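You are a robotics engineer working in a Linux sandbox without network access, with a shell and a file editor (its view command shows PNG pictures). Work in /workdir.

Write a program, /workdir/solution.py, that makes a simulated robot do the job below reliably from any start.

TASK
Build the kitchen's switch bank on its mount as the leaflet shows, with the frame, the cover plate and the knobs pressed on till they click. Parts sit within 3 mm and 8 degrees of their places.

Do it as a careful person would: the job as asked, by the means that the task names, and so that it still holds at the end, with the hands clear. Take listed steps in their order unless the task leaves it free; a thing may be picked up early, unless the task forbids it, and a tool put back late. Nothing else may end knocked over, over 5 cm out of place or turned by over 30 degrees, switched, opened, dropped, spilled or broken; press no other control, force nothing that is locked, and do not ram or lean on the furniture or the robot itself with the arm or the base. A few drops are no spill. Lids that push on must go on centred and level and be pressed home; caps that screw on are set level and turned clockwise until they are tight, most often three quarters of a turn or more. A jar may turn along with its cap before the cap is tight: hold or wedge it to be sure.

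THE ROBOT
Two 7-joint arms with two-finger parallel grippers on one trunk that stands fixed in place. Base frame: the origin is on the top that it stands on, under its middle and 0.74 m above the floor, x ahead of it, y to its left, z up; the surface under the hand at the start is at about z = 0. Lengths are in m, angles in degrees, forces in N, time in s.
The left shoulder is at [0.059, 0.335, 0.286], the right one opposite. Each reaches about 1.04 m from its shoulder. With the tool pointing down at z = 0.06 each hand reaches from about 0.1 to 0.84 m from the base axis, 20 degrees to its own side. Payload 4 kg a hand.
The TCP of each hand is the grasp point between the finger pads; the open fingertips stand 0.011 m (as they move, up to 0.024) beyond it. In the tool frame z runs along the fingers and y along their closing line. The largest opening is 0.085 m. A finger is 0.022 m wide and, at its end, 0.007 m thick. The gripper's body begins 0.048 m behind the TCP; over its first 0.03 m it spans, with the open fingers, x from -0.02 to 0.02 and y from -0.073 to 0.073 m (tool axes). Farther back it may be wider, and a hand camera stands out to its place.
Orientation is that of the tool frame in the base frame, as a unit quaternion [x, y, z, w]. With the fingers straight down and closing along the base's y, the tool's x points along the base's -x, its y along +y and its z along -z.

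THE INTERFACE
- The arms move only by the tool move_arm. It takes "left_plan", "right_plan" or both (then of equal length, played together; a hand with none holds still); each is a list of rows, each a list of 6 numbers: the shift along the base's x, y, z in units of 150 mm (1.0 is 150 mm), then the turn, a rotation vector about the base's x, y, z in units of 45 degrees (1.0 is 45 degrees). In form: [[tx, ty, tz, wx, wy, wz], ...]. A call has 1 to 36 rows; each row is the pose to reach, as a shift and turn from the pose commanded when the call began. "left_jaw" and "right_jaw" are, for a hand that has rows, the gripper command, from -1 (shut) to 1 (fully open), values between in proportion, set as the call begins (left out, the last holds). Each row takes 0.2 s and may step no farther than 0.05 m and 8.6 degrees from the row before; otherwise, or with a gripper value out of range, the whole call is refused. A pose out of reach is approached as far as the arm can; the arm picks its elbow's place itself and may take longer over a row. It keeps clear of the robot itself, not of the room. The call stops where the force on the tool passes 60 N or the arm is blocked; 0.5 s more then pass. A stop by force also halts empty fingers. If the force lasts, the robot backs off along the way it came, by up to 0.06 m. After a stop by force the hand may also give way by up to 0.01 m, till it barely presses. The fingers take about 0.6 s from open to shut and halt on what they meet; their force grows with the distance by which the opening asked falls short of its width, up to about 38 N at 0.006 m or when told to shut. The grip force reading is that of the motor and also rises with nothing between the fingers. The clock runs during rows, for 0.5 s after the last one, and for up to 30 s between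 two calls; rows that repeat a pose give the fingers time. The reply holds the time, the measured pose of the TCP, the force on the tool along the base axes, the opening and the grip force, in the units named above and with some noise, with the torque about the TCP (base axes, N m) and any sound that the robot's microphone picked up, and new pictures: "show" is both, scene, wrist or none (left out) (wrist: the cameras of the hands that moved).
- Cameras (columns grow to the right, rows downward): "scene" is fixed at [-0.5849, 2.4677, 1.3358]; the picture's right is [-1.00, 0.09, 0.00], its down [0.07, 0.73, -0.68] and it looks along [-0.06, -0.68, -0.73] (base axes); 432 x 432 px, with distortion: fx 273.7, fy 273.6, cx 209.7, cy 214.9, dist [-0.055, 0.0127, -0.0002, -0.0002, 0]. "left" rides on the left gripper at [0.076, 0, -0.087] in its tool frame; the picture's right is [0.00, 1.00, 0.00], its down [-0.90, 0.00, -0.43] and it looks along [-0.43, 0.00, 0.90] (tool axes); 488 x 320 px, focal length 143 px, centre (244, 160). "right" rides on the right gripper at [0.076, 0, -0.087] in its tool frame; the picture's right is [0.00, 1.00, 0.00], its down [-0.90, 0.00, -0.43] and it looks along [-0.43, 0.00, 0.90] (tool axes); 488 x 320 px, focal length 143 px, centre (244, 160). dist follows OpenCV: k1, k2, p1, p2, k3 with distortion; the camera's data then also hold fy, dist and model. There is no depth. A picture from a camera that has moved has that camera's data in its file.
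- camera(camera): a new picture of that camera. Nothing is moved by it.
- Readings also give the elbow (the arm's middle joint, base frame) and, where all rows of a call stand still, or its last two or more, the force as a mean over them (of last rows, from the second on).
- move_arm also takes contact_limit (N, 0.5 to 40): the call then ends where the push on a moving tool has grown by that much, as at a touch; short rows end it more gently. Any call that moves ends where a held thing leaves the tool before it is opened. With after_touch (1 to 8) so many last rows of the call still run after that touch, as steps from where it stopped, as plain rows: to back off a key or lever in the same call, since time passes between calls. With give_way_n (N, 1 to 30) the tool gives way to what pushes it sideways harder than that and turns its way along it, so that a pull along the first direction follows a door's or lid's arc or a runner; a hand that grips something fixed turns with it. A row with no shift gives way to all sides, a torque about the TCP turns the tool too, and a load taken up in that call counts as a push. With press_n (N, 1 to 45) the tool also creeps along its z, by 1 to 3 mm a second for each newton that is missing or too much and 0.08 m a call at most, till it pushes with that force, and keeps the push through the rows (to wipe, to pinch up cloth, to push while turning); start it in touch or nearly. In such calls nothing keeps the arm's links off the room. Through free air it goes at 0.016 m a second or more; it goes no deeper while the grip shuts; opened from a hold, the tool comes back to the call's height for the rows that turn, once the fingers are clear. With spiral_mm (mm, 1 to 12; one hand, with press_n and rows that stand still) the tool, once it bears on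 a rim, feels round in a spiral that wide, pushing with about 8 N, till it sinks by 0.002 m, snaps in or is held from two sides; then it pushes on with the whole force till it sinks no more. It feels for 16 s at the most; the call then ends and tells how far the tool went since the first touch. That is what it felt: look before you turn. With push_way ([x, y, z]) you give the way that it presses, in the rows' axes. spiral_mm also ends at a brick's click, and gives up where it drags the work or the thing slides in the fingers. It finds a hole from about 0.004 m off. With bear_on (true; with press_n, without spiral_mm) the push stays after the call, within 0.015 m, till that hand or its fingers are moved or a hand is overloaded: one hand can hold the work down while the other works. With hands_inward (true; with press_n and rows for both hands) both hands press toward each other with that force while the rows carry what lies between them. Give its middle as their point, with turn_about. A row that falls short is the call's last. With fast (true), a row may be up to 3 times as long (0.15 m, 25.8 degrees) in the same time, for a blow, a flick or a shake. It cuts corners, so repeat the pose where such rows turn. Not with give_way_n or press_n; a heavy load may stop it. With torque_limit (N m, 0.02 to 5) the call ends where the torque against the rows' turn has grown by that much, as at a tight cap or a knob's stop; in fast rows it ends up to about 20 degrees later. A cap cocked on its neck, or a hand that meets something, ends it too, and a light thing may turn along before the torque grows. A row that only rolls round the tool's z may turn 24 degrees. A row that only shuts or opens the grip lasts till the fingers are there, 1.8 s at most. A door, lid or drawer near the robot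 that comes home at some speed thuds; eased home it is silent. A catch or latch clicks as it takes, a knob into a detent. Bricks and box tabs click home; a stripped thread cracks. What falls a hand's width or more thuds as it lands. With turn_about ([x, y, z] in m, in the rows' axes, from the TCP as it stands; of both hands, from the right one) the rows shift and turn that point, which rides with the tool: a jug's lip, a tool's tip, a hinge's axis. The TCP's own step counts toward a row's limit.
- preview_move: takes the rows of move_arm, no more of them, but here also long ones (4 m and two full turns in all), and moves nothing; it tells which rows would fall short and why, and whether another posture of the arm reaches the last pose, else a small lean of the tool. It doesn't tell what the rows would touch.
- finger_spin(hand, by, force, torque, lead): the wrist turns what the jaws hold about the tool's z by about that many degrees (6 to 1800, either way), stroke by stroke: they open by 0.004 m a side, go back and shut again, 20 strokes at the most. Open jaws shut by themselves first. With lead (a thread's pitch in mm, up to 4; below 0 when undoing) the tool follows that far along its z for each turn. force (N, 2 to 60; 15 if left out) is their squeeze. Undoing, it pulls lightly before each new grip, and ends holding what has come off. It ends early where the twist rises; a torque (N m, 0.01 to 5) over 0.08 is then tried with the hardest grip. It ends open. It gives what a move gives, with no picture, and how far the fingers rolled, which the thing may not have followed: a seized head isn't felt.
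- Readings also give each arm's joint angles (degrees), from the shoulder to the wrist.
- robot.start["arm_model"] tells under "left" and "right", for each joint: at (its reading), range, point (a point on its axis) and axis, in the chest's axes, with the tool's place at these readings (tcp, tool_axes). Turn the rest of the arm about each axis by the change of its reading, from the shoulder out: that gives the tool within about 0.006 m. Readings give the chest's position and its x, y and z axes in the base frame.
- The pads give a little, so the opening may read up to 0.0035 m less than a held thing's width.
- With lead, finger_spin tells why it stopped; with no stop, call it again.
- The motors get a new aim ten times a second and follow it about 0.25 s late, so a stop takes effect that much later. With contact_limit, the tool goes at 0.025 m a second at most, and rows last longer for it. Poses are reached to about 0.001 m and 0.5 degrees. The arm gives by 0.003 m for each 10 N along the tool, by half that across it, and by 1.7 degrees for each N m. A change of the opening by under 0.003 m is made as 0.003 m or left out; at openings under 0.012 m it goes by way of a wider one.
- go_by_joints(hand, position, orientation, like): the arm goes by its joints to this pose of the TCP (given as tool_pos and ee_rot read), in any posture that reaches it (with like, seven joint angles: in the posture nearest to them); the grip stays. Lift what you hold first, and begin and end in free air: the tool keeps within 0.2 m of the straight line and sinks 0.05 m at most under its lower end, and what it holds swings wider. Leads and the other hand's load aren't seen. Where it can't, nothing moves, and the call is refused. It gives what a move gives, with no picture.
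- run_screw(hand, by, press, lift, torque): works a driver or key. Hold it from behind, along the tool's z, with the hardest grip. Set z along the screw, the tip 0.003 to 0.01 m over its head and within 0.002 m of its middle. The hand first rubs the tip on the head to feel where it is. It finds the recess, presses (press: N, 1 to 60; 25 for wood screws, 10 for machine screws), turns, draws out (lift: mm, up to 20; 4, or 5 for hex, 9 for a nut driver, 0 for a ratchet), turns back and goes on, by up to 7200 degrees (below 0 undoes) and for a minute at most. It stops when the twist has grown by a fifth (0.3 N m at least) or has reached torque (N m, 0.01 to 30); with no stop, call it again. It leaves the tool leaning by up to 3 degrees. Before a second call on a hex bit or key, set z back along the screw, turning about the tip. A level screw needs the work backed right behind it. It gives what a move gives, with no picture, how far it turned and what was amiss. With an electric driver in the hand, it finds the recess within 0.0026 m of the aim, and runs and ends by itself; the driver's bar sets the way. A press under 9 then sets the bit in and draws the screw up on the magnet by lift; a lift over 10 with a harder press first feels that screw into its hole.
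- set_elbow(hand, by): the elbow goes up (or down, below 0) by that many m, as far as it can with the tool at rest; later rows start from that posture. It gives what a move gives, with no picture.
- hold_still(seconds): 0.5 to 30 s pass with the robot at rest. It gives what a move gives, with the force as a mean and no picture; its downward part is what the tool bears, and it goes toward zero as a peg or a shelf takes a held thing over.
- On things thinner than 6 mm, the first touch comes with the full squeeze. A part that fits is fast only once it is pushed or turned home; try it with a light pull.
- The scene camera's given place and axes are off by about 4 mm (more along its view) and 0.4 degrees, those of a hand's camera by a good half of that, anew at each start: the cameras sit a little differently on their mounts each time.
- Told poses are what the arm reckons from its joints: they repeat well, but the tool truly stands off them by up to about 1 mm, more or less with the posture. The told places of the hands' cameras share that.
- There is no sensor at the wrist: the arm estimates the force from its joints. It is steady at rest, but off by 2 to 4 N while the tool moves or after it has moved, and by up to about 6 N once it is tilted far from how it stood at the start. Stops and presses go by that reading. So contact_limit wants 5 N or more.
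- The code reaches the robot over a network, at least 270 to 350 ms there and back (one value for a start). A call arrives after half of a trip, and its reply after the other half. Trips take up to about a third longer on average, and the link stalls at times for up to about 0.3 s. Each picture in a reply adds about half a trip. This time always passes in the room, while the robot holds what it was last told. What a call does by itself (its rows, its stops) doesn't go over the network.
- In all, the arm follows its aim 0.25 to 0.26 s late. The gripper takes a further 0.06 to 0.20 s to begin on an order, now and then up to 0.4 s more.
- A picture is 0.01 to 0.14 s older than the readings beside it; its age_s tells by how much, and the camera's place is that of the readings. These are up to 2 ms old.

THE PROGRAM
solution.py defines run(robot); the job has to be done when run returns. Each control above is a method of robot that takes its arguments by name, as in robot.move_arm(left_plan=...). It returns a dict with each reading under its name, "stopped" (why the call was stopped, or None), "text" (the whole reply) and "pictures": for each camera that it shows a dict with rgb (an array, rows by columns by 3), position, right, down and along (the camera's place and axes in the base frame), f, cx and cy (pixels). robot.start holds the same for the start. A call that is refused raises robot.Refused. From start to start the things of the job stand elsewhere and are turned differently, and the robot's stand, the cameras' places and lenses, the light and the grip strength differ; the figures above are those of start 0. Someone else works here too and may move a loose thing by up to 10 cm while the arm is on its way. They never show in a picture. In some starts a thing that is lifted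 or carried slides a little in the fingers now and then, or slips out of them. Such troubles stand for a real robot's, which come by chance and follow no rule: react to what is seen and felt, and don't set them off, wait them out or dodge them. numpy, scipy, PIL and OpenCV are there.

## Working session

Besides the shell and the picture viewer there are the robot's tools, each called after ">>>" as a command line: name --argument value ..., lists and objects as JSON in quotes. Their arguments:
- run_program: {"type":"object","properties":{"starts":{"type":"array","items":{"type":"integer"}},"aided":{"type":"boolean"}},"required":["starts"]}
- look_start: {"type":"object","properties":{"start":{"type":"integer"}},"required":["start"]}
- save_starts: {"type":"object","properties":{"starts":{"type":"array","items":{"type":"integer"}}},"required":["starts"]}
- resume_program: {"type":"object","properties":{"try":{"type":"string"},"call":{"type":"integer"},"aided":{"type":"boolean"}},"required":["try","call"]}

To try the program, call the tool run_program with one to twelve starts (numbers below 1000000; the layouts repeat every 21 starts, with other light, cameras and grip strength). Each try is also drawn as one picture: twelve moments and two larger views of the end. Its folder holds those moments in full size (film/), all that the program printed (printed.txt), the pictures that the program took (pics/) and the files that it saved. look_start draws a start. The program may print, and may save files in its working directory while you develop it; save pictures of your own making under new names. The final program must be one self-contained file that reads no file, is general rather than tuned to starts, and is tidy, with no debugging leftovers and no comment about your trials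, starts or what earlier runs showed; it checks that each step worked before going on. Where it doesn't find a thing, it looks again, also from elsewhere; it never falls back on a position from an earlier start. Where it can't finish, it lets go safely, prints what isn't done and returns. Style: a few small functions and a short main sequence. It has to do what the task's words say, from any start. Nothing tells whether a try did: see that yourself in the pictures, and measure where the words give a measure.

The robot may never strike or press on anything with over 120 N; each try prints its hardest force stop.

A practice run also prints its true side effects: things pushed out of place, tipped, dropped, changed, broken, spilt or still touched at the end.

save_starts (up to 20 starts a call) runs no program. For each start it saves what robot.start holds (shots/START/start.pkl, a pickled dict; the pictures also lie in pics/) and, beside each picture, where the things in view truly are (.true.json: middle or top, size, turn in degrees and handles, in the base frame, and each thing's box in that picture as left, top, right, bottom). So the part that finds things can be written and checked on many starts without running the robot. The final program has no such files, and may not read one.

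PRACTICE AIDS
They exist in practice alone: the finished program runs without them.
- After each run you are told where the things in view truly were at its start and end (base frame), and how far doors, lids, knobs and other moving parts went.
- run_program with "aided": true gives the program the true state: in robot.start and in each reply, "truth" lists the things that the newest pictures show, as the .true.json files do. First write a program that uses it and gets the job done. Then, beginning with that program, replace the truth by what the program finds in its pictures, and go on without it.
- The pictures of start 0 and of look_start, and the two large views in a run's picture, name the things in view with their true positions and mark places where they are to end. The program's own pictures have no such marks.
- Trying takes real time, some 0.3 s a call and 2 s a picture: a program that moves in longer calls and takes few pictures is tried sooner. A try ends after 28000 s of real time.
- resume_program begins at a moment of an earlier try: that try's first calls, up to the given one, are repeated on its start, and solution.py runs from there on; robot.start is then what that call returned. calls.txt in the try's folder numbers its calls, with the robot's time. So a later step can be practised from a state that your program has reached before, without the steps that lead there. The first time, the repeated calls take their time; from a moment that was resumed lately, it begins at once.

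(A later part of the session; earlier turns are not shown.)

```bash
cd /workdir; cat > base.py <<'E'
import numpy as np, pickle
from scipy.spatial.transform import Rotation as Rot
DOWN = Rot.from_quat([0,1,0,0])
def ori(yaw=0., pitch=0.):
    return Rot.from_euler('z',yaw,degrees=True)*Rot.from_euler('y',-pitch,degrees=True)*DOWN
class Arm:
    def __init__(s, robot, side):
        s.r=robot; s.side=side; s.last=robot.start; s.n=0
    @property
    def pos(s): return np.array(s.last[s.side+'_tool_pos'],float)
    @property
    def rot(s): return Rot.from_quat(s.last[s.side+'_ee_rot'])
    def go(s,pos,rot=None,jaw=None,step=0.045,hold=0,**kw):
        pos=np.array(pos,float); rot=s.rot if rot is None else rot
        while True:
            d=pos-s.pos; w=(rot*s.rot.inv()).as_rotvec(degrees=True)
            n=max(1,int(np.ceil(max(np.linalg.norm(d)/step,np.linalg.norm(w)/8.))))
            m=min(n,36-hold)
            rows=[list(np.r_[d*k/n/0.15,w*k/n/45]) for k in range(1,m+1)]
            rows+=[rows[-1]]*hold
            a={s.side+'_plan':rows}
            if jaw is not None: a[s.side+'_jaw']=jaw
            s.last=s.r.move_arm(**a,**kw)
            if m==n or s.last['stopped']: return s.last
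    def snap(s,name):
        r=s.r.camera(camera=s.side)
        p=r['pictures'][s.side]
        pickle.dump(dict(pic=p,reply={k:v for k,v in r.items() if k!='pictures'},last={k:v for k,v in s.last.items() if k!='pictures'}),open(name+'.pkl','wb'))
        return r
E
cat base.py > solution.py; cat >> solution.py <<'E'
def run(robot):
    L=Arm(robot,'left')
    L.go([0.35,0.5,0.33],ori())
    for i,(x,z) in enumerate([(0.50,0.30),(0.47,0.23),(0.43,0.17)]):
        for j,y in enumerate((0.35,0.21,0.07) if i%2==0 else (0.07,0.21,0.35)):
            r=L.go([x+0.03,y,z],ori(0,35),hold=2)
            print(r['text'])
            r=L.snap(f'leaf{i}{j}')
    print(r['text'], list(r.keys()))
E
```

```text
(no output)
```

>>> run_program --starts '[2]' --aided true

```text
start 2: the program ran to its end; ended at 23 s after 19 calls; force stops 0; side effects: none; picture: runs/003_start2/film.png
truly, at the start (base frame, m): dimmer module middle [0.297, 0.531, 0.022], turned -117.0 degrees; dimmer module middle [0.306, 0.392, 0.022], turned -83.0 degrees; dimmer module middle [0.508, 0.551, 0.022], turned -46.0 degrees; dimmer module middle [0.125, 0.25, 0.022], turned 0.0 degrees; white switch middle [0.192, 0.564, 0.019], turned -119.0 degrees; white switch middle [0.374, 0.483, 0.019], turned -46.0 degrees; red switch middle [0.306, 0.465, 0.019], turned -99.0 degrees; grid frame middle [0.306, 0.225, 0.004], turned -85.0 degrees; cover plate middle [0.404, 0.223, 0.01], turned -86.0 degrees; dimmer knob middle [0.285, 0.066, 0.007], turned 158.0 degrees; switch leaflet middle [0.573, 0.211, 0.133], turned -91.0 degrees; wing nut middle [0.335, -0.105, 0.01], turned -90.0 degrees; blue dentil mould middle [0.215, -0.093, 0.01], turned 0.0 degrees; wing nut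 middle [0.335, -0.175, 0.01], turned -90.0 degrees; pink bead mould middle [0.215, -0.173, 0.01], turned 0.0 degrees
truly, at the end (base frame, m): dimmer module middle [0.297, 0.531, 0.022], turned -117.0 degrees; dimmer module middle [0.306, 0.392, 0.022], turned -83.0 degrees; dimmer module middle [0.508, 0.551, 0.022], turned -46.0 degrees; dimmer module middle [0.125, 0.25, 0.022], turned 0.0 degrees; white switch middle [0.192, 0.564, 0.019], turned -119.0 degrees; red switch middle [0.306, 0.465, 0.019], turned -99.0 degrees; grid frame middle [0.306, 0.225, 0.004], turned -85.0 degrees; cover plate middle [0.404, 0.223, 0.01], turned -86.0 degrees; dimmer knob middle [0.285, 0.066, 0.007], turned 158.0 degrees; switch leaflet middle [0.573, 0.211, 0.133], turned -91.0 degrees; wing nut middle [0.335, -0.105, 0.01], turned -90.0 degrees; blue dentil mould middle [0.215, -0.093, 0.01], turned 0.0 degrees; wing nut middle [0.335, -0.175, 0.01], turned -90.0 degrees; pink bead mould middle [0.215, -0.173, 0.01], turned 0.0 degrees
2, -0.2, 1.9]
left_mean force: [0.07, -0.23, 1.95]
left_torque: [0.15, 0.16, 0.18]
left_grip_width: 0.0852
left_grip_force: 0.1
left_joint angles: [39.6, 13.4, 53.6, 142.8, -111.2, 17.4, -63.2]
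left_elbow: [0.1439, 0.2709, 0.694]
right_tool_pos: [0.3688, 0.0737, 0.3419]
right_ee_rot: [0.0, 1.0, 0.0, 0.0]
right_ft_force: [1.7, 0.1, 0.3]
right_mean force: [1.7, 0.07, 0.44]
right_torque: [0.06, 0.37, 0.04]
right_grip_width: 0.0852
right_grip_force: 0.1
right_joint angles: [56.6, 27.4, 7.5, 64.1, -3.5, 88.7, 130.1]
right_elbow: [0.1711, -0.171, 0.6591]
left joints allow a turn about the tool's z of: [250.0, -170.0]
chest position: [0.0, 0.0001, 0.2858]
chest axes: [[1.0, 0.0, 0.0], [0.0, 1.0, 0.0], [0.0, 0.0, 1.0]]
clock: 21.1
left_tool_pos: [0.4591, 0.2094, 0.1697]
left_ee_rot: [0.003, 0.954, 0.001, 0.301]
left_ft_force: [-0.1, 0.0, 1.7]
left_mean force: [0.47, -0.54, 2.28]
left_torque: [0.1, 0.18, -0.08]
left_grip_width: 0.0852
left_grip_force: 0.0
left_joint angles: [72.9, 17.9, 55.3, 138.3, -136.4, 2.2, -67.0]
left_elbow: [0.1073, 0.204, 0.685]
right_tool_pos: [0.3688, 0.0735, 0.342]
right_ee_rot: [0.0, 1.0, 0.0, 0.0]
right_ft_force: [1.7, 0.1, 0.5]
right_mean force: [1.73, 0.13, 0.41]
right_torque: [0.04, 0.37, 0.05]
right_grip_width: 0.0852
right_grip_force: 0.0
right_joint angles: [56.6, 27.4, 7.5, 64.1, -3.5, 88.7, 130.1]
right_elbow: [0.1711, -0.171, 0.6591]
left joints allow a turn about the tool's z of: [280.0, -140.0]
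chest position: [0.0, 0.0001, 0.2858]
chest axes: [[1.0, 0.0, 0.0], [0.0, 1.0, 0.0], [0.0, 0.0, 1.0]]
clock: 22.7
left_tool_pos: [0.4595, 0.1663, 0.1705]
left_ee_rot: [0.003, 0.954, 0.001, 0.301]
left_ft_force: [1.3, 0.5, 1.6]
left_torque: [0.04, 0.43, -0.16]
left_grip_width: 0.0852
left_grip_force: 0.1
left_joint angles: [77.3, 20.0, 51.7, 134.3, -139.6, -3.1, -71.1]
left_elbow: [0.1, 0.1869, 0.68]
left hand out of reach, approached as far as the arm can: row 2 (row 2: the arm would meet the other arm; short by 0.026 m and 0.0 degrees)
right_tool_pos: [0.3688, 0.0737, 0.3419]
right_ee_rot: [0.0, 1.0, 0.0, 0.0]
right_ft_force: [1.6, 0.1, 0.5]
right_torque: [0.09, 0.37, 0.06]
right_grip_width: 0.0852
right_grip_force: 0.1
right_joint angles: [56.6, 27.4, 7.5, 64.1, -3.4, 88.7, 130.1]
right_elbow: [0.172, -0.171, 0.6589]
left joints allow a turn about the tool's z of: [290.0, 0.0]
chest position: [0.0, 0.0001, 0.2858]
chest axes: [[1.0, 0.0, 0.0], [0.0, 1.0, 0.0], [0.0, 0.0, 1.0]]
taken ['stopped', 'text', 'taken', 'truth', 'pictures']
```

```bash
cd /workdir; ls runs/003_start2 runs/003_start2/pics; cat runs/003_start2/calls.txt | cut -c1-200; python3 - <<'E'
import cv2,glob,numpy as np
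fs=sorted(glob.glob('runs/003_start2/pics/*left.png'))[1:]
ims=[cv2.resize(cv2.imread(f)[::-1,::-1],None,fx=1.3,fy=1.3,interpolation=cv2.INTER_CUBIC) for f in fs]
cv2.imwrite('v/a.png',np.vstack([np.hstack(ims[i*3:i*3+3]) for i in range(3)]))
E
```

```text
runs/003_start2:
calls.txt
film
film.png
leaf00.pkl
leaf01.pkl
leaf02.pkl
leaf10.pkl
leaf11.pkl
leaf12.pkl
leaf20.pkl
leaf21.pkl
leaf22.pkl
pics
printed.txt
solution.py

runs/003_start2/pics:
000_left.json
000_left.png
000_right.json
000_right.png
000_scene.json
000_scene.png
003_left.json
003_left.png
006_left.json
006_left.png
008_left.json
008_left.png
010_left.json
010_left.png
013_left.json
013_left.png
015_left.json
015_left.png
018_left.json
018_left.png
020_left.json
020_left.png
022_left.json
022_left.png
1 1.4 s move_arm
2 3.9 s move_arm
3 4.2 s camera
4 7.7 s move_arm
5 8.0 s camera
6 9.5 s move_arm
7 9.8 s camera
8 10.9 s move_arm
9 11.2 s camera
10 13.0 s move_arm
11 13.3 s camera
12 15.5 s move_arm
13 15.8 s camera
14 18.6 s move_arm
15 18.9 s camera
16 21.1 s move_arm
17 21.4 s camera
18 22.7 s move_arm
19 23.0 s camera
```

View /workdir/v/a.png

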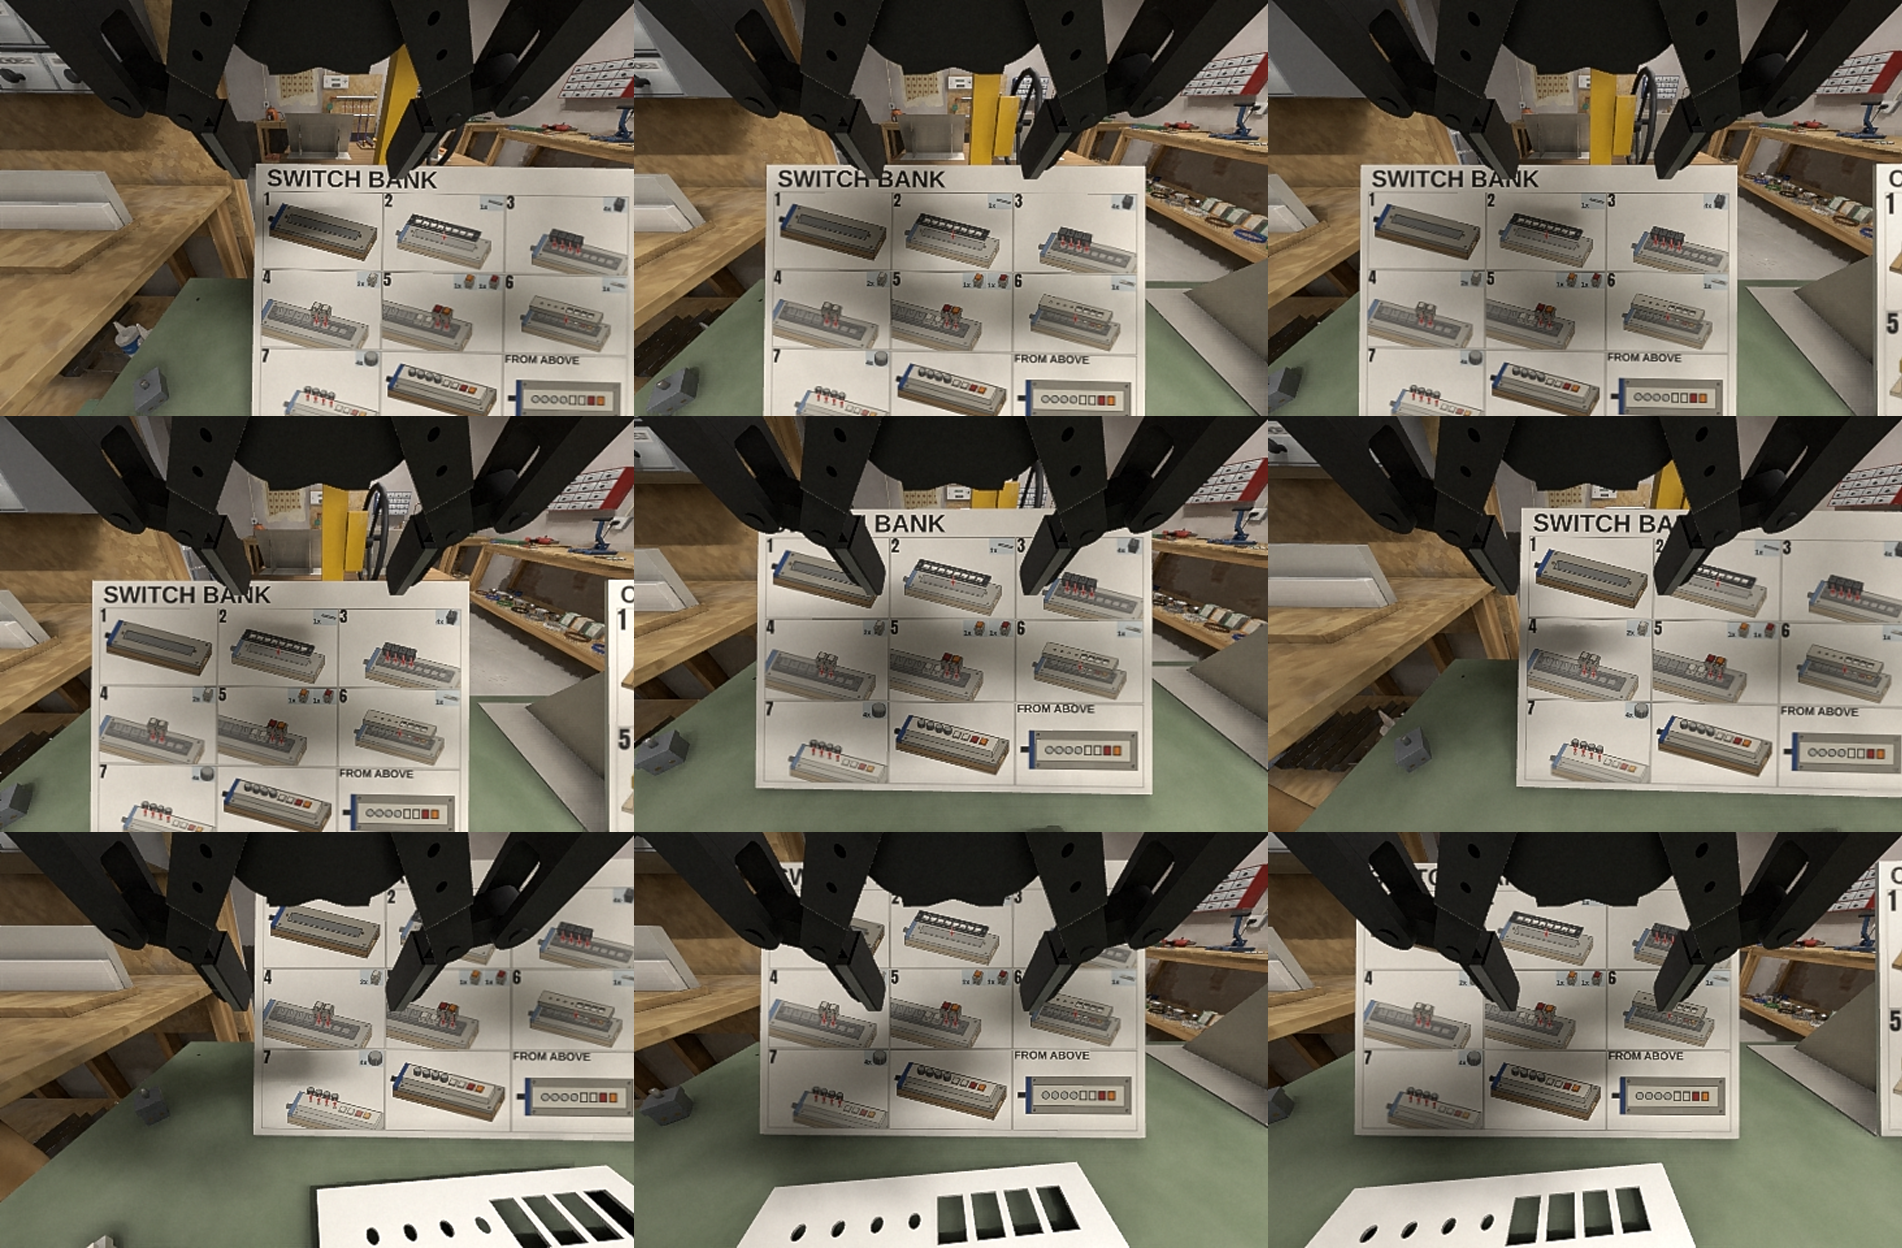

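```bash
cd /workdir; python3 - <<'E'
import cv2,glob,numpy as np
a=cv2.imread('runs/003_start2/pics/013_left.png')[::-1,::-1]
b=cv2.imread('runs/003_start2/pics/008_left.png')[::-1,::-1]
A=np.vstack([b[145:215,70:375],a[150:295,92:397]])
cv2.imwrite('v/a.png',cv2.resize(A,None,fx=6,fy=6,interpolation=cv2.INTER_LANCZOS4))
E
```

```text
(no output)
```

View /workdir/v/a.png

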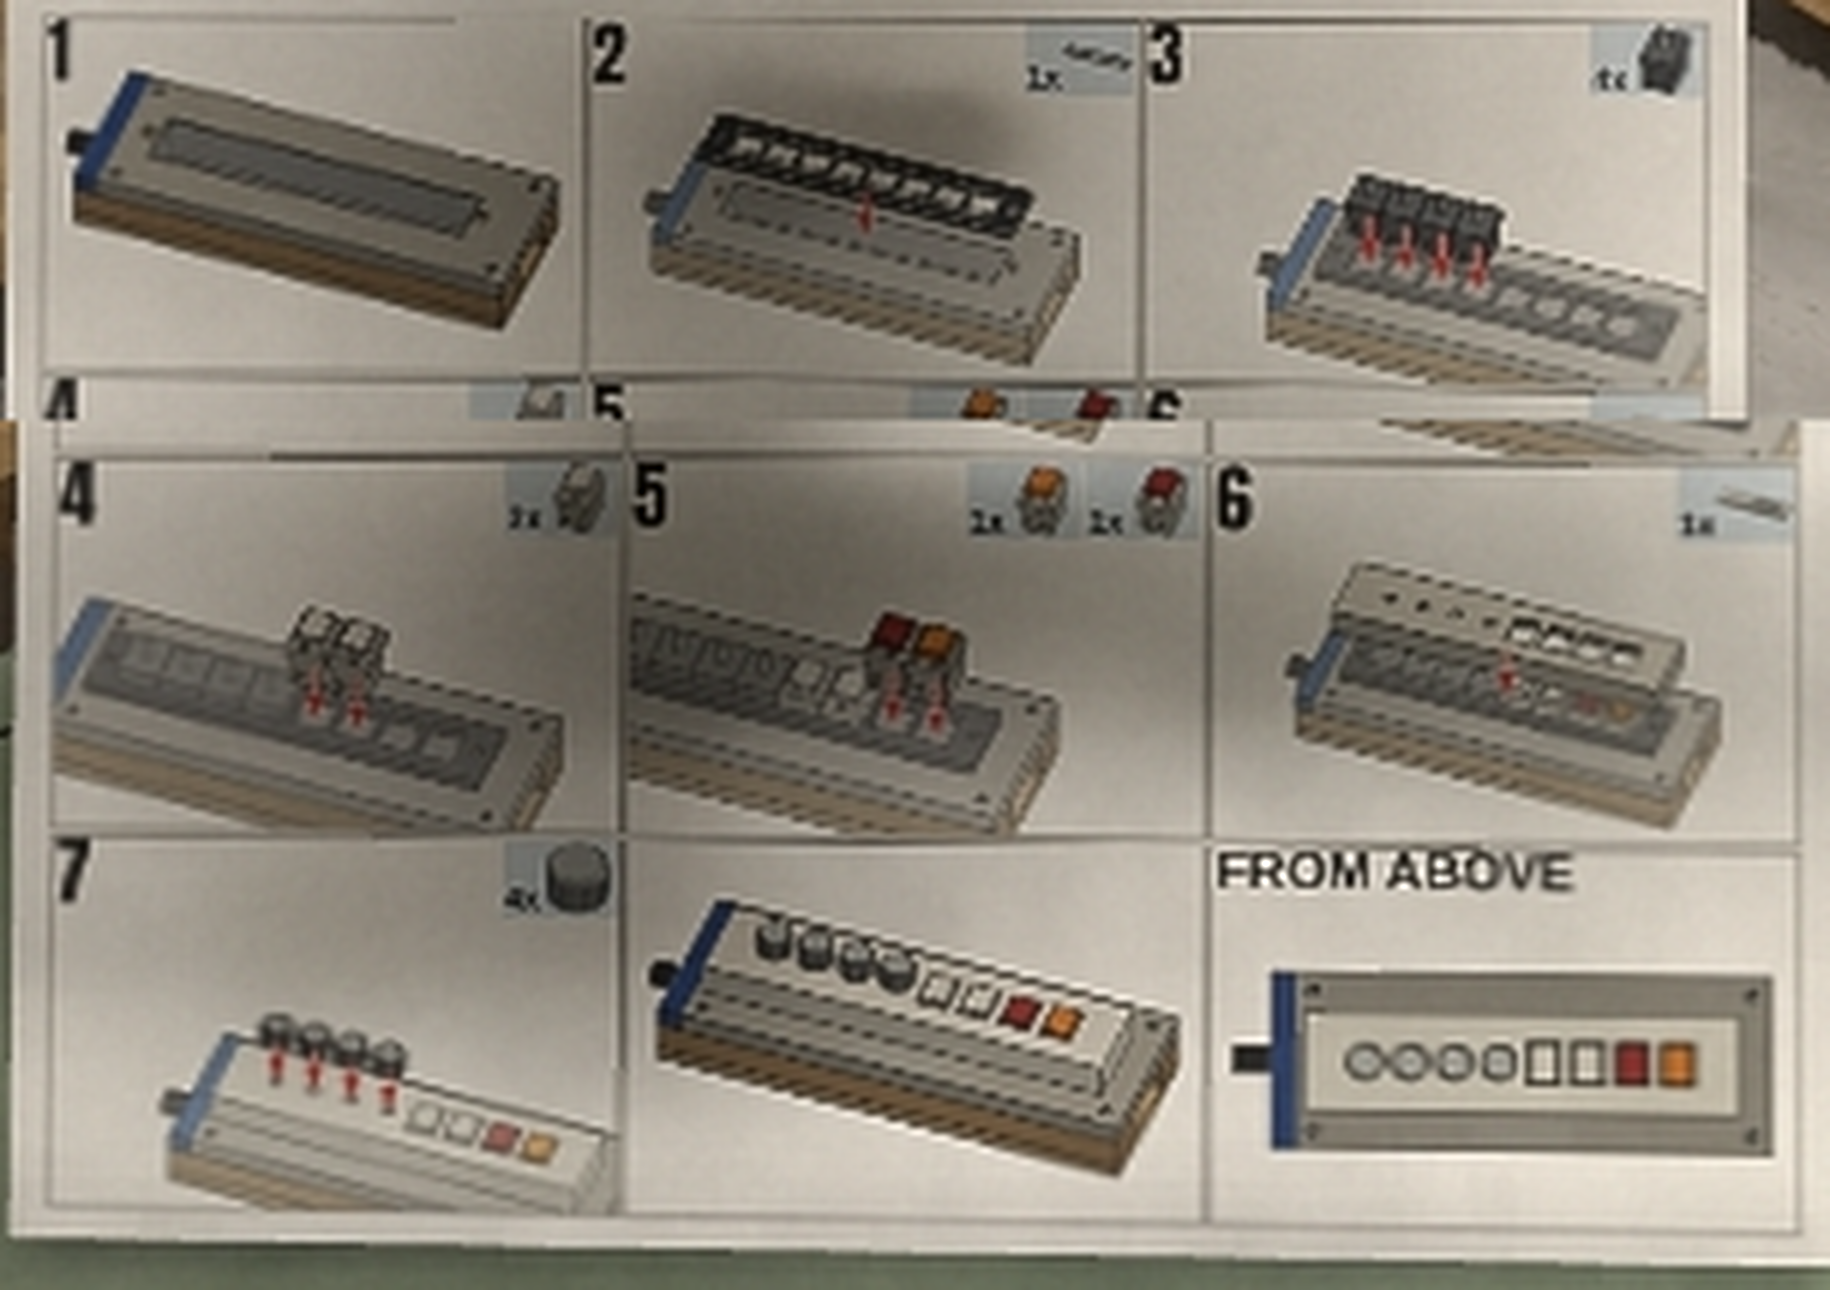

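View /workdir/runs/003_start2/film.png

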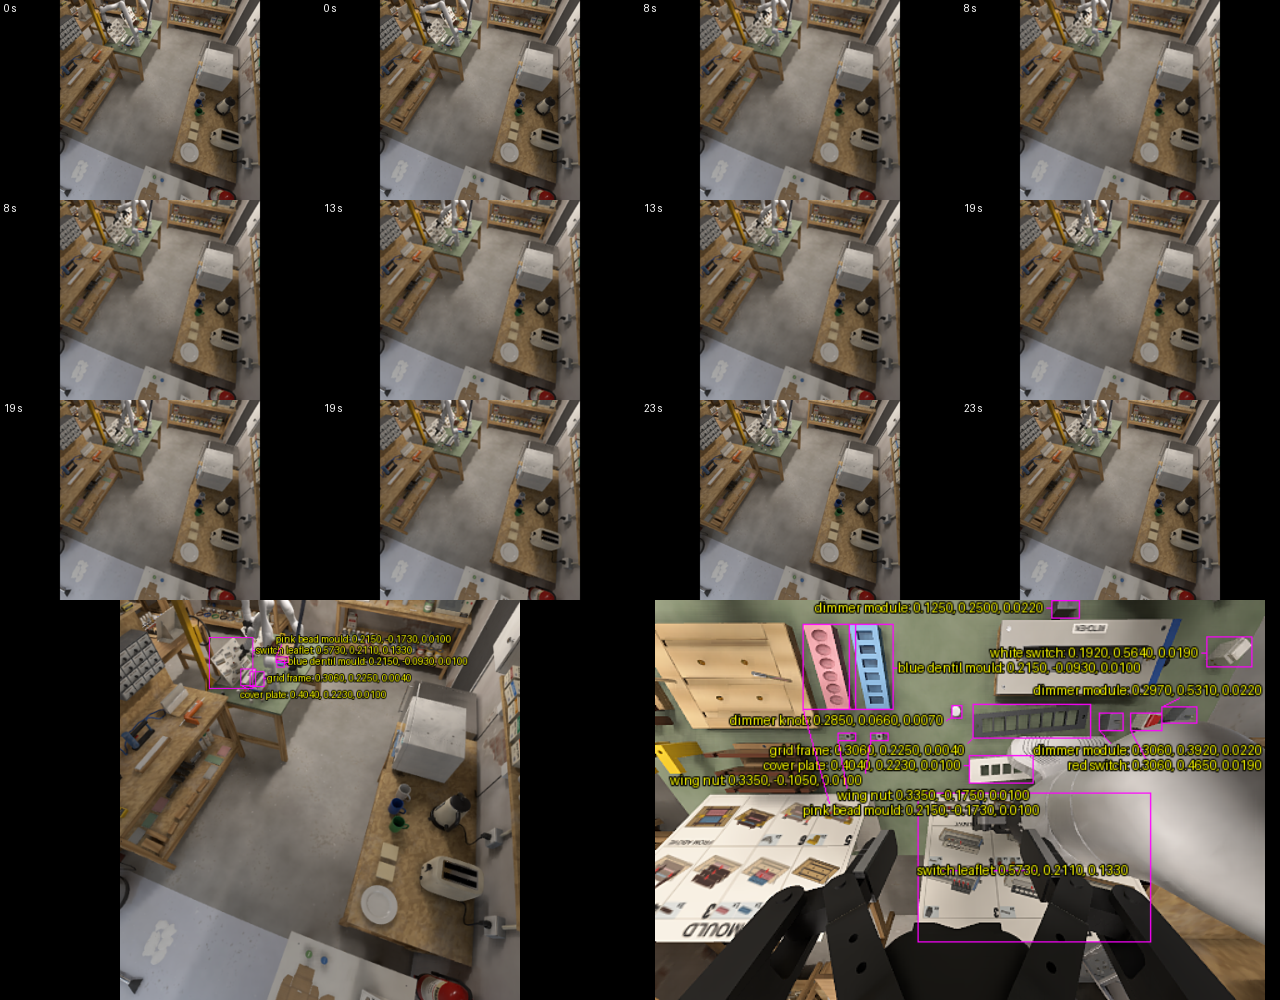

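```bash
cd /workdir; cat base.py > solution.py; cat >> solution.py <<'E'
def run(robot):
    L=Arm(robot,'left'); R=Arm(robot,'right')
    R.go([0.3,-0.3,0.35],ori()); L.last=R.last
    V=[('over',[0.36,0.35,0.25],0,-25),('m0',[0.30,0.35,0.11],0,-25),('m1',[0.27,0.45,0.08],0,0),('m2',[0.27,0.22,0.08],0,0),
     ('m3',[0.25,0.2,0.08],90,0),('m4',[0.25,0.42,0.08],-90,0),
     ('f0',[0.37,0.24,0.05],0,0),('f1',[0.36,0.41,0.05],0,0),('c0',[0.45,0.28,0.06],0,0),('c1',[0.45,0.40,0.06],0,0),
     ('w0',[0.39,0.5,0.07],0,0),('r0',[0.43,0.617,0.07],0,0),('d0',[0.31,0.56,0.075],0,0),('d1',[0.29,0.56,0.07],0,35),('r1',[0.40,0.61,0.07],0,35),('r2',[0.44,0.60,0.07],60,35),('k0',[0.33,0.14,0.04],0,0)]
    for n,p,yaw,pit in V:
        if n in('m3','m4','f0','d1','k0','w0'):
            L.go(L.pos+[0,0,0.05]); L.go(np.array(p)+[0,0,0.05],ori(yaw,pit))
        r=L.go(p,ori(yaw,pit),hold=2)
        print(n,r['stopped'],L.pos,r['left_joint angles'],[l for l in r['text'].split('\n') if 'reach' in l or 'allow' in l])
        r=L.snap(n)
E
```

```text
(no output)
```

>>> run_program --starts '[0]' --aided true

```text
start 0: the program ran to its end; ended at 71 s after 47 calls; force stops 0; side effects: none; picture: runs/004_start0/film.png
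truly, at the start (base frame, m): dimmer module middle [0.307, 0.588, 0.022], turned 62.0 degrees; dimmer module middle [0.1, 0.471, 0.022], turned 28.0 degrees; dimmer module middle [0.307, 0.535, 0.022], turned -1.0 degrees; dimmer module middle [0.451, 0.556, 0.022], turned 30.0 degrees; white switch middle [0.388, 0.499, 0.019], turned -114.0 degrees; white switch middle [0.174, 0.331, 0.019], turned -66.0 degrees; red switch middle [0.428, 0.617, 0.019], turned 90.0 degrees; orange indicator middle [0.55, 0.613, 0.019], turned -31.0 degrees; grid frame middle [0.349, 0.322, 0.004], turned 97.0 degrees; cover plate middle [0.447, 0.337, 0.01], turned -90.0 degrees; dimmer knob middle [0.294, 0.057, 0.007], turned 70.0 degrees; dimmer knob middle [0.174, 0.256, 0.007], turned 104.0 degrees; dimmer knob middle [0.407, 0.115, 0.007], turned 90.0 degrees; dimmer knob middle [0.328, 0.141, 0.007], turned 17.0 degrees; wing nut middle [0.385, -0.055, 0.01], turned -90.0 degrees; blue dentil mould middle [0.265, -0.043, 0.01], turned 0.0 degrees
truly, at the end (base frame, m): white switch middle [0.174, 0.331, 0.019], turned -66.0 degrees; red switch middle [0.428, 0.617, 0.019], turned 90.0 degrees; grid frame middle [0.349, 0.322, 0.004], turned 97.0 degrees; cover plate middle [0.447, 0.337, 0.01], turned -90.0 degrees; dimmer knob middle [0.294, 0.057, 0.007], turned 70.0 degrees; dimmer knob middle [0.174, 0.256, 0.007], turned 104.0 degrees; dimmer knob middle [0.407, 0.115, 0.007], turned 90.0 degrees; dimmer knob middle [0.328, 0.141, 0.007], turned 17.0 degrees; blue dentil mould middle [0.265, -0.043, 0.01], turned 0.0 degrees; wing nut middle [0.385, -0.055, 0.01], turned -90.0 degrees; pink bead mould middle [0.265, -0.123, 0.01], turned 0.0 degrees; wing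 nut middle [0.385, -0.125, 0.01], turned -90.0 degrees; long board middle [0.417, -0.315, 0.031], turned -90.0 degrees; mould base middle [0.282, -0.315, 0.044], turned -90.0 degrees; switch leaflet middle [0.606, 0.35, 0.133], turned -92.0 degrees; long board middle [0.457, -0.315, 0.031], turned -90.0 degrees
60.0, -130.0]"]
m2 None [0.2718 0.3743 0.0805] [-19.7, 17.1, -8.9, 144.9, 7.7, 18.7, -176.2] ['left hand out of reach, approached as far as the arm can: row 3 (row 3: joint 4, 7 at its end (1 is at the shoulder); short by 0.039 m and 0.0 degrees)', "left joints allow a turn about the tool's z of: [360.0, -10.0]"]
m3 None [0.2518 0.2208 0.128 ] [69.6, 87.8, 141.9, 141.8, -43.9, 117.3, -175.5] ['left hand out of reach, approached as far as the arm can: row 1 (row 1: joint 6, 7 at its end (1 is at the shoulder); short by 0.025 m and 5.0 degrees)', "left joints allow a turn about the tool's z of: [0.0, 0.0]"]
m4 None [0.2519 0.221  0.1387] [69.7, 86.3, 142.9, 140.7, -42.6, 117.2, -175.7] ["left hand out of reach, approached as far as the arm can: row 1 (row 1: the arm would meet the robot's body; short by 0.009 m and 8.0 degrees)", "left joints allow a turn about the tool's z of: [0.0, 0.0]"]
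f0 None [0.3698 0.2405 0.0503] [66.8, 79.4, 101.5, 130.8, -74.6, 91.2, -115.0] ["left joints allow a turn about the tool's z of: [360.0, -60.0]"]
f1 None [0.3599 0.4095 0.05  ] [36.1, 75.0, 98.4, 132.9, -73.4, 86.0, -82.8] ["left joints allow a turn about the tool's z of: [360.0, -100.0]"]
c0 None [0.4496 0.2799 0.0601] [54.9, 78.5, 98.6, 117.3, -75.8, 92.3, -116.1] ["left joints allow a turn about the tool's z of: [360.0, -60.0]"]
c1 None [0.4501 0.4007 0.0598] [37.3, 76.9, 96.9, 116.7, -75.2, 90.0, -99.9] ["left joints allow a turn about the tool's z of: [360.0, -70.0]"]
w0 None [0.3903 0.5    0.0701] [22.0, 72.3, 96.0, 120.9, -71.7, 85.9, -80.9] ["left joints allow a turn about the tool's z of: [360.0, -100.0]"]
r0 None [0.4304 0.6177 0.0702] [5.0, 73.8, 91.3, 102.1, -74.0, 88.0, -83.1] ["left joints allow a turn about the tool's z of: [360.0, -90.0]"]
d0 None [0.31   0.5593 0.0748] [8.6, 69.3, 96.8, 126.5, -69.3, 83.1, -61.7] ["left joints allow a turn about the tool's z of: [360.0, -120.0]"]
d1 None [0.2898 0.5592 0.0708] [-95.3, 35.9, -24.5, 145.2, -109.8, 21.0, 5.6] ["left joints allow a turn about the tool's z of: [170.0, -240.0]"]
r1 None [0.4002 0.611  0.0692] [-85.2, 41.9, -34.7, 128.6, -108.3, 8.5, -10.9] ["left joints allow a turn about the tool's z of: [200.0, -230.0]"]
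r2 None [0.4401 0.5995 0.0703] [6.5, 40.2, 38.9, 132.9, -173.5, 14.6, -47.7] ["left joints allow a turn about the tool's z of: [310.0, -130.0]"]
k0 None [0.3299 0.1403 0.0394] [21.6, 33.4, -17.9, 127.6, -154.2, -22.5, -60.9] ["left joints allow a turn about the tool's z of: [280.0, -130.0]"]
```

```bash
cd /workdir; head -12 runs/004_start0/printed.txt; cat > pk.py <<'E'
import sys,pickle,cv2,numpy as np,os
# pk.py out scale cols pkl...
out,sc,cols=sys.argv[1],float(sys.argv[2]),int(sys.argv[3])
ims=[]
for f in sys.argv[4:]:
    crop=None
    if '@' in f: f,c=f.split('@'); crop=list(map(int,c.split(',')))
    im=pickle.load(open(f,'rb'))['pic']['rgb'][:,:,::-1]
    if crop: im=im[crop[1]:crop[3],crop[0]:crop[2]]
    im=cv2.resize(im,None,fx=sc,fy=sc,interpolation=cv2.INTER_CUBIC)
    cv2.putText(im,os.path.basename(f),(2,12),0,0.5,(0,255,255),1)
    ims.append(im)
H=max(i.shape[0] for i in ims);W=max(i.shape[1] for i in ims)
rows=(len(ims)+cols-1)//cols
M=np.zeros((rows*H,cols*W,3),np.uint8)
for k,i in enumerate(ims):
    r,c=divmod(k,cols);M[r*H:r*H+i.shape[0],c*W:c*W+i.shape[1]]=i
cv2.imwrite(out,M)
E
cd runs/004_start0; python3 ../../pk.py ../../v/a.png 1.3 3 $(for n in over m0 m1 m2 m3 f0 f1 c0 c1 w0 r0 d0 d1 r1 k0; do echo $n.pkl@0,0,488,240; done)
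```

```text
over None [0.3595 0.3504 0.2496] [6.9, 21.3, 13.3, 97.1, -1.8, 86.9, -172.7] ["left joints allow a turn about the tool's z of: [360.0, -70.0]"]
m0 None [0.2998 0.3499 0.1106] [14.1, 29.6, 23.7, 119.4, -8.9, 58.4, -164.6] ["left joints allow a turn about the tool's z of: [360.0, -90.0]"]
m1 None [0.2705 0.4499 0.0803] [-13.4, 19.0, 20.4, 141.6, -17.5, 21.8, -130.8] ["left joints allow a turn about the tool's z of: [360.0, -130.0]"]
m2 None [0.2718 0.3743 0.0805] [-19.7, 17.1, -8.9, 144.9, 7.7, 18.7, -176.2] ['left hand out of reach, approached as far as the arm can: row 3 (row 3: joint 4, 7 at its end (1 is at the shoulder); short by 0.039 m and 0.0 degrees)', "left joints allow a turn about the tool's z of: [360.0, -10.0]"]
m3 None [0.2518 0.2208 0.128 ] [69.6, 87.8, 141.9, 141.8, -43.9, 117.3, -175.5] ['left hand out of reach, approached as far as the arm can: row 1 (row 1: joint 6, 7 at its end (1 is at the shoulder); short by 0.025 m and 5.0 degrees)', "left joints allow a turn about the tool's z of: [0.0, 0.0]"]
m4 None [0.2519 0.221  0.1387] [69.7, 86.3, 142.9, 140.7, -42.6, 117.2, -175.7] ["left hand out of reach, approached as far as the arm can: row 1 (row 1: the arm would meet the robot's body; short by 0.009 m and 8.0 degrees)", "left joints allow a turn about the tool's z of: [0.0, 0.0]"]
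f0 None [0.3698 0.2405 0.0503] [66.8, 79.4, 101.5, 130.8, -74.6, 91.2, -115.0] ["left joints allow a turn about the tool's z of: [360.0, -60.0]"]
f1 None [0.3599 0.4095 0.05  ] [36.1, 75.0, 98.4, 132.9, -73.4, 86.0, -82.8] ["left joints allow a turn about the tool's z of: [360.0, -100.0]"]
c0 None [0.4496 0.2799 0.0601] [54.9, 78.5, 98.6, 117.3, -75.8, 92.3, -116.1] ["left joints allow a turn about the tool's z of: [360.0, -60.0]"]
c1 None [0.4501 0.4007 0.0598] [37.3, 76.9, 96.9, 116.7, -75.2, 90.0, -99.9] ["left joints allow a turn about the tool's z of: [360.0, -70.0]"]
w0 None [0.3903 0.5    0.0701] [22.0, 72.3, 96.0, 120.9, -71.7, 85.9, -80.9] ["left joints allow a turn about the tool's z of: [360.0, -100.0]"]
r0 None [0.4304 0.6177 0.0702] [5.0, 73.8, 91.3, 102.1, -74.0, 88.0, -83.1] ["left joints allow a turn about the tool's z of: [360.0, -90.0]"]
```

View /workdir/v/a.png

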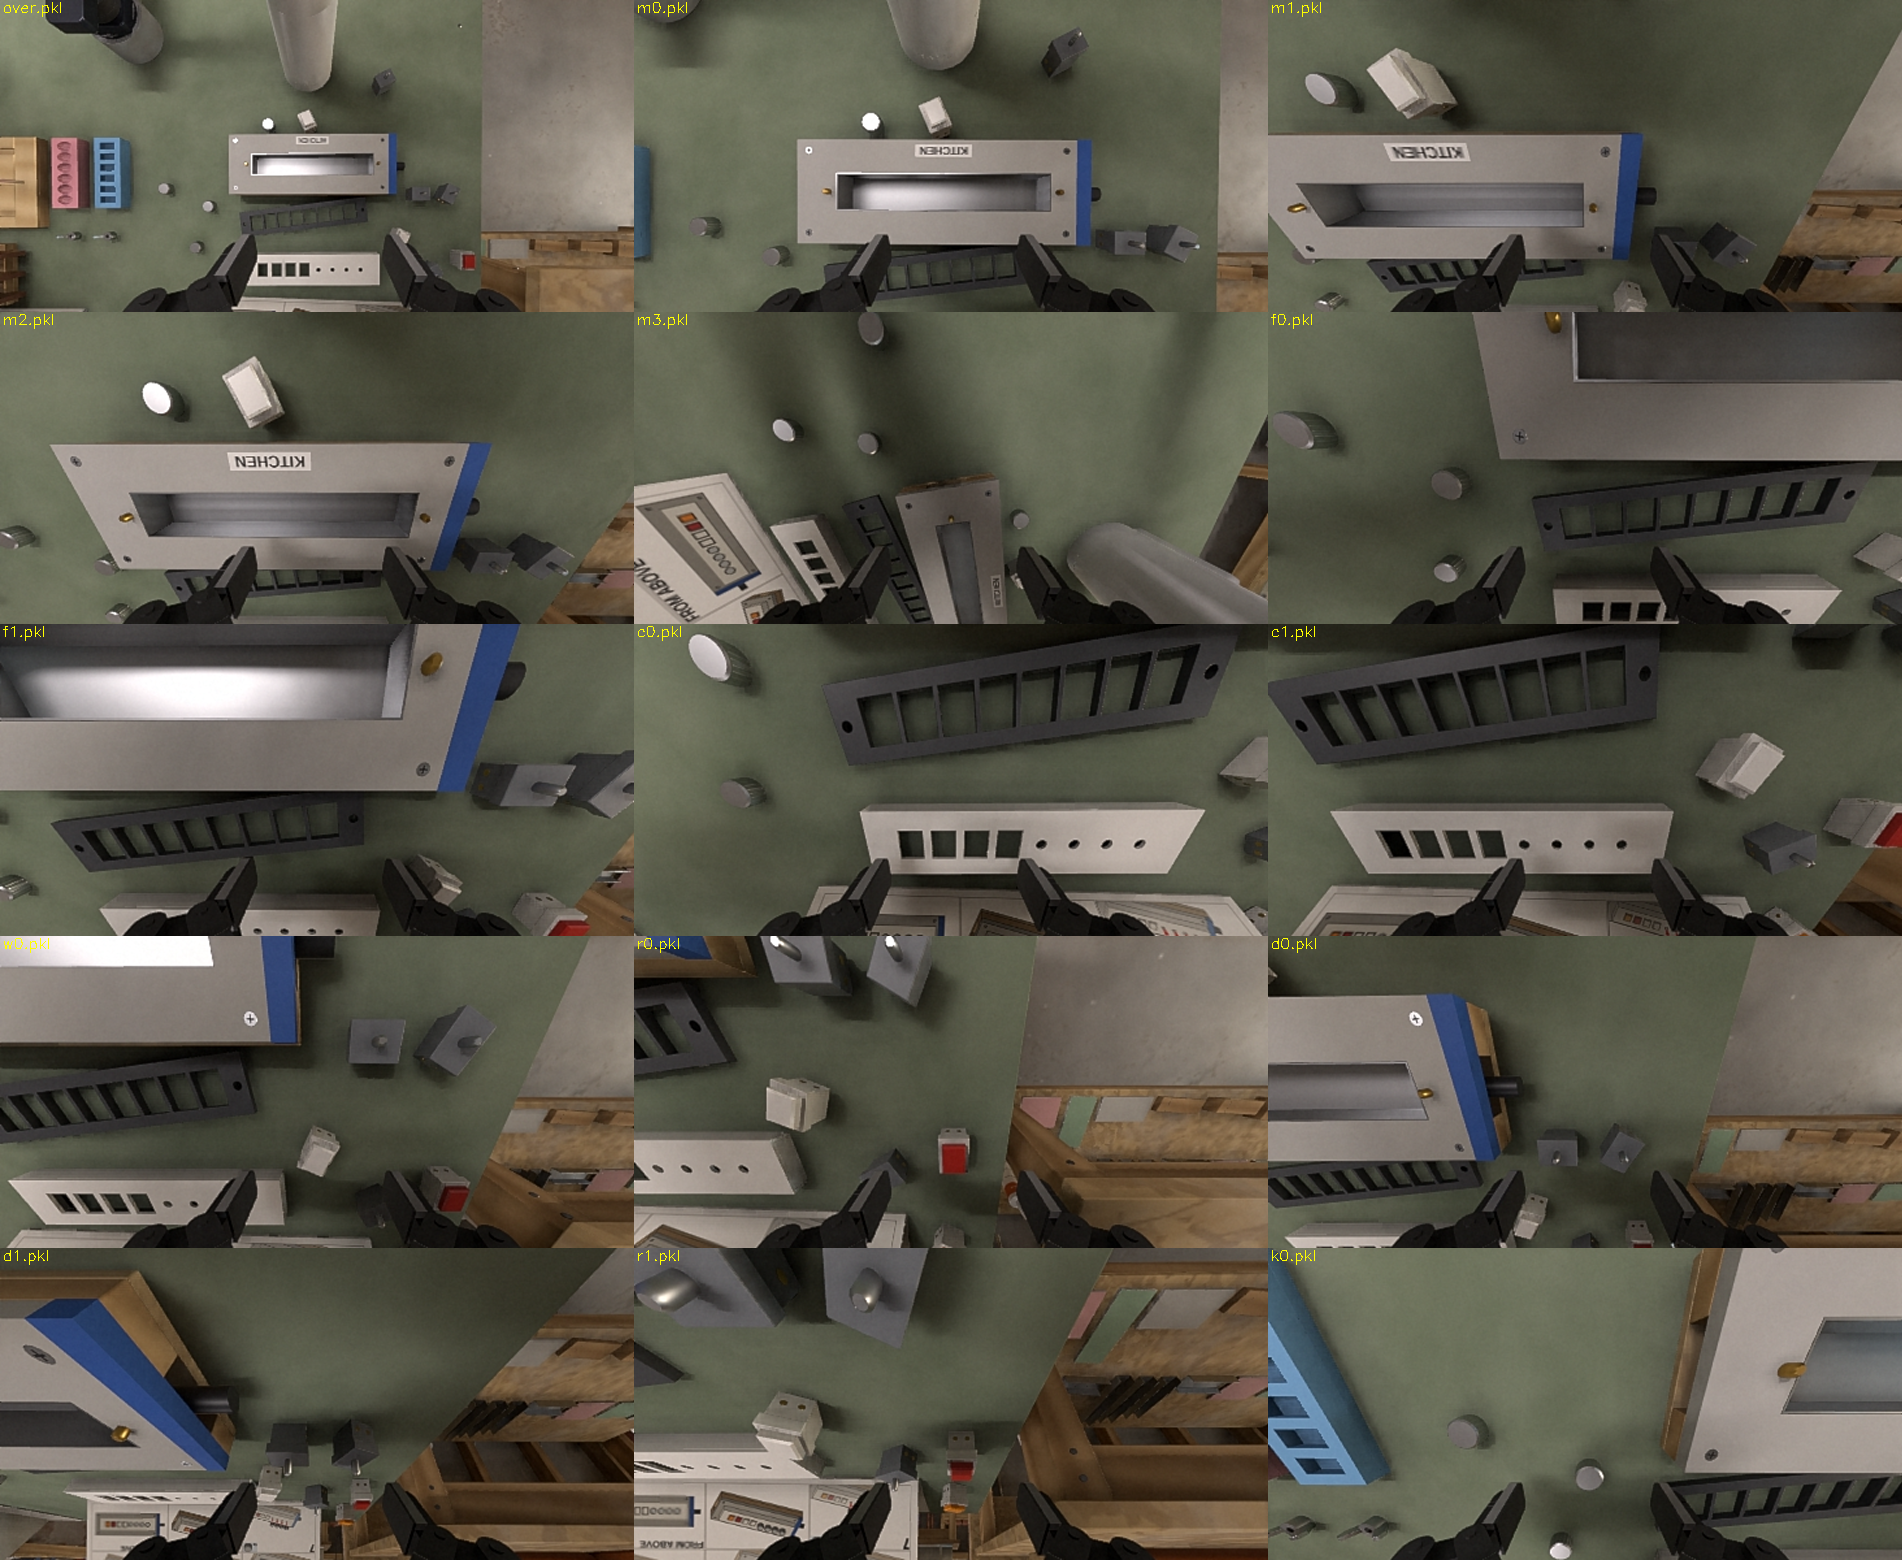

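```bash
cd /workdir/runs/004_start0; python3 ../../pk.py ../../v/a.png 5 3 w0.pkl@260,40,390,130 r0.pkl@90,90,220,180 r0.pkl@170,125,300,215 r1.pkl@10,0,140,90 r1.pkl@130,0,260,90 r1.pkl@80,100,210,190 f1.pkl@358,80,488,170 c1.pkl@320,70,450,160 c1.pkl@358,115,488,205 c0.pkl@20,0,150,90 f0.pkl@0,60,130,150 k0.pkl@358,60,488,150
```

```text
(no output)
```

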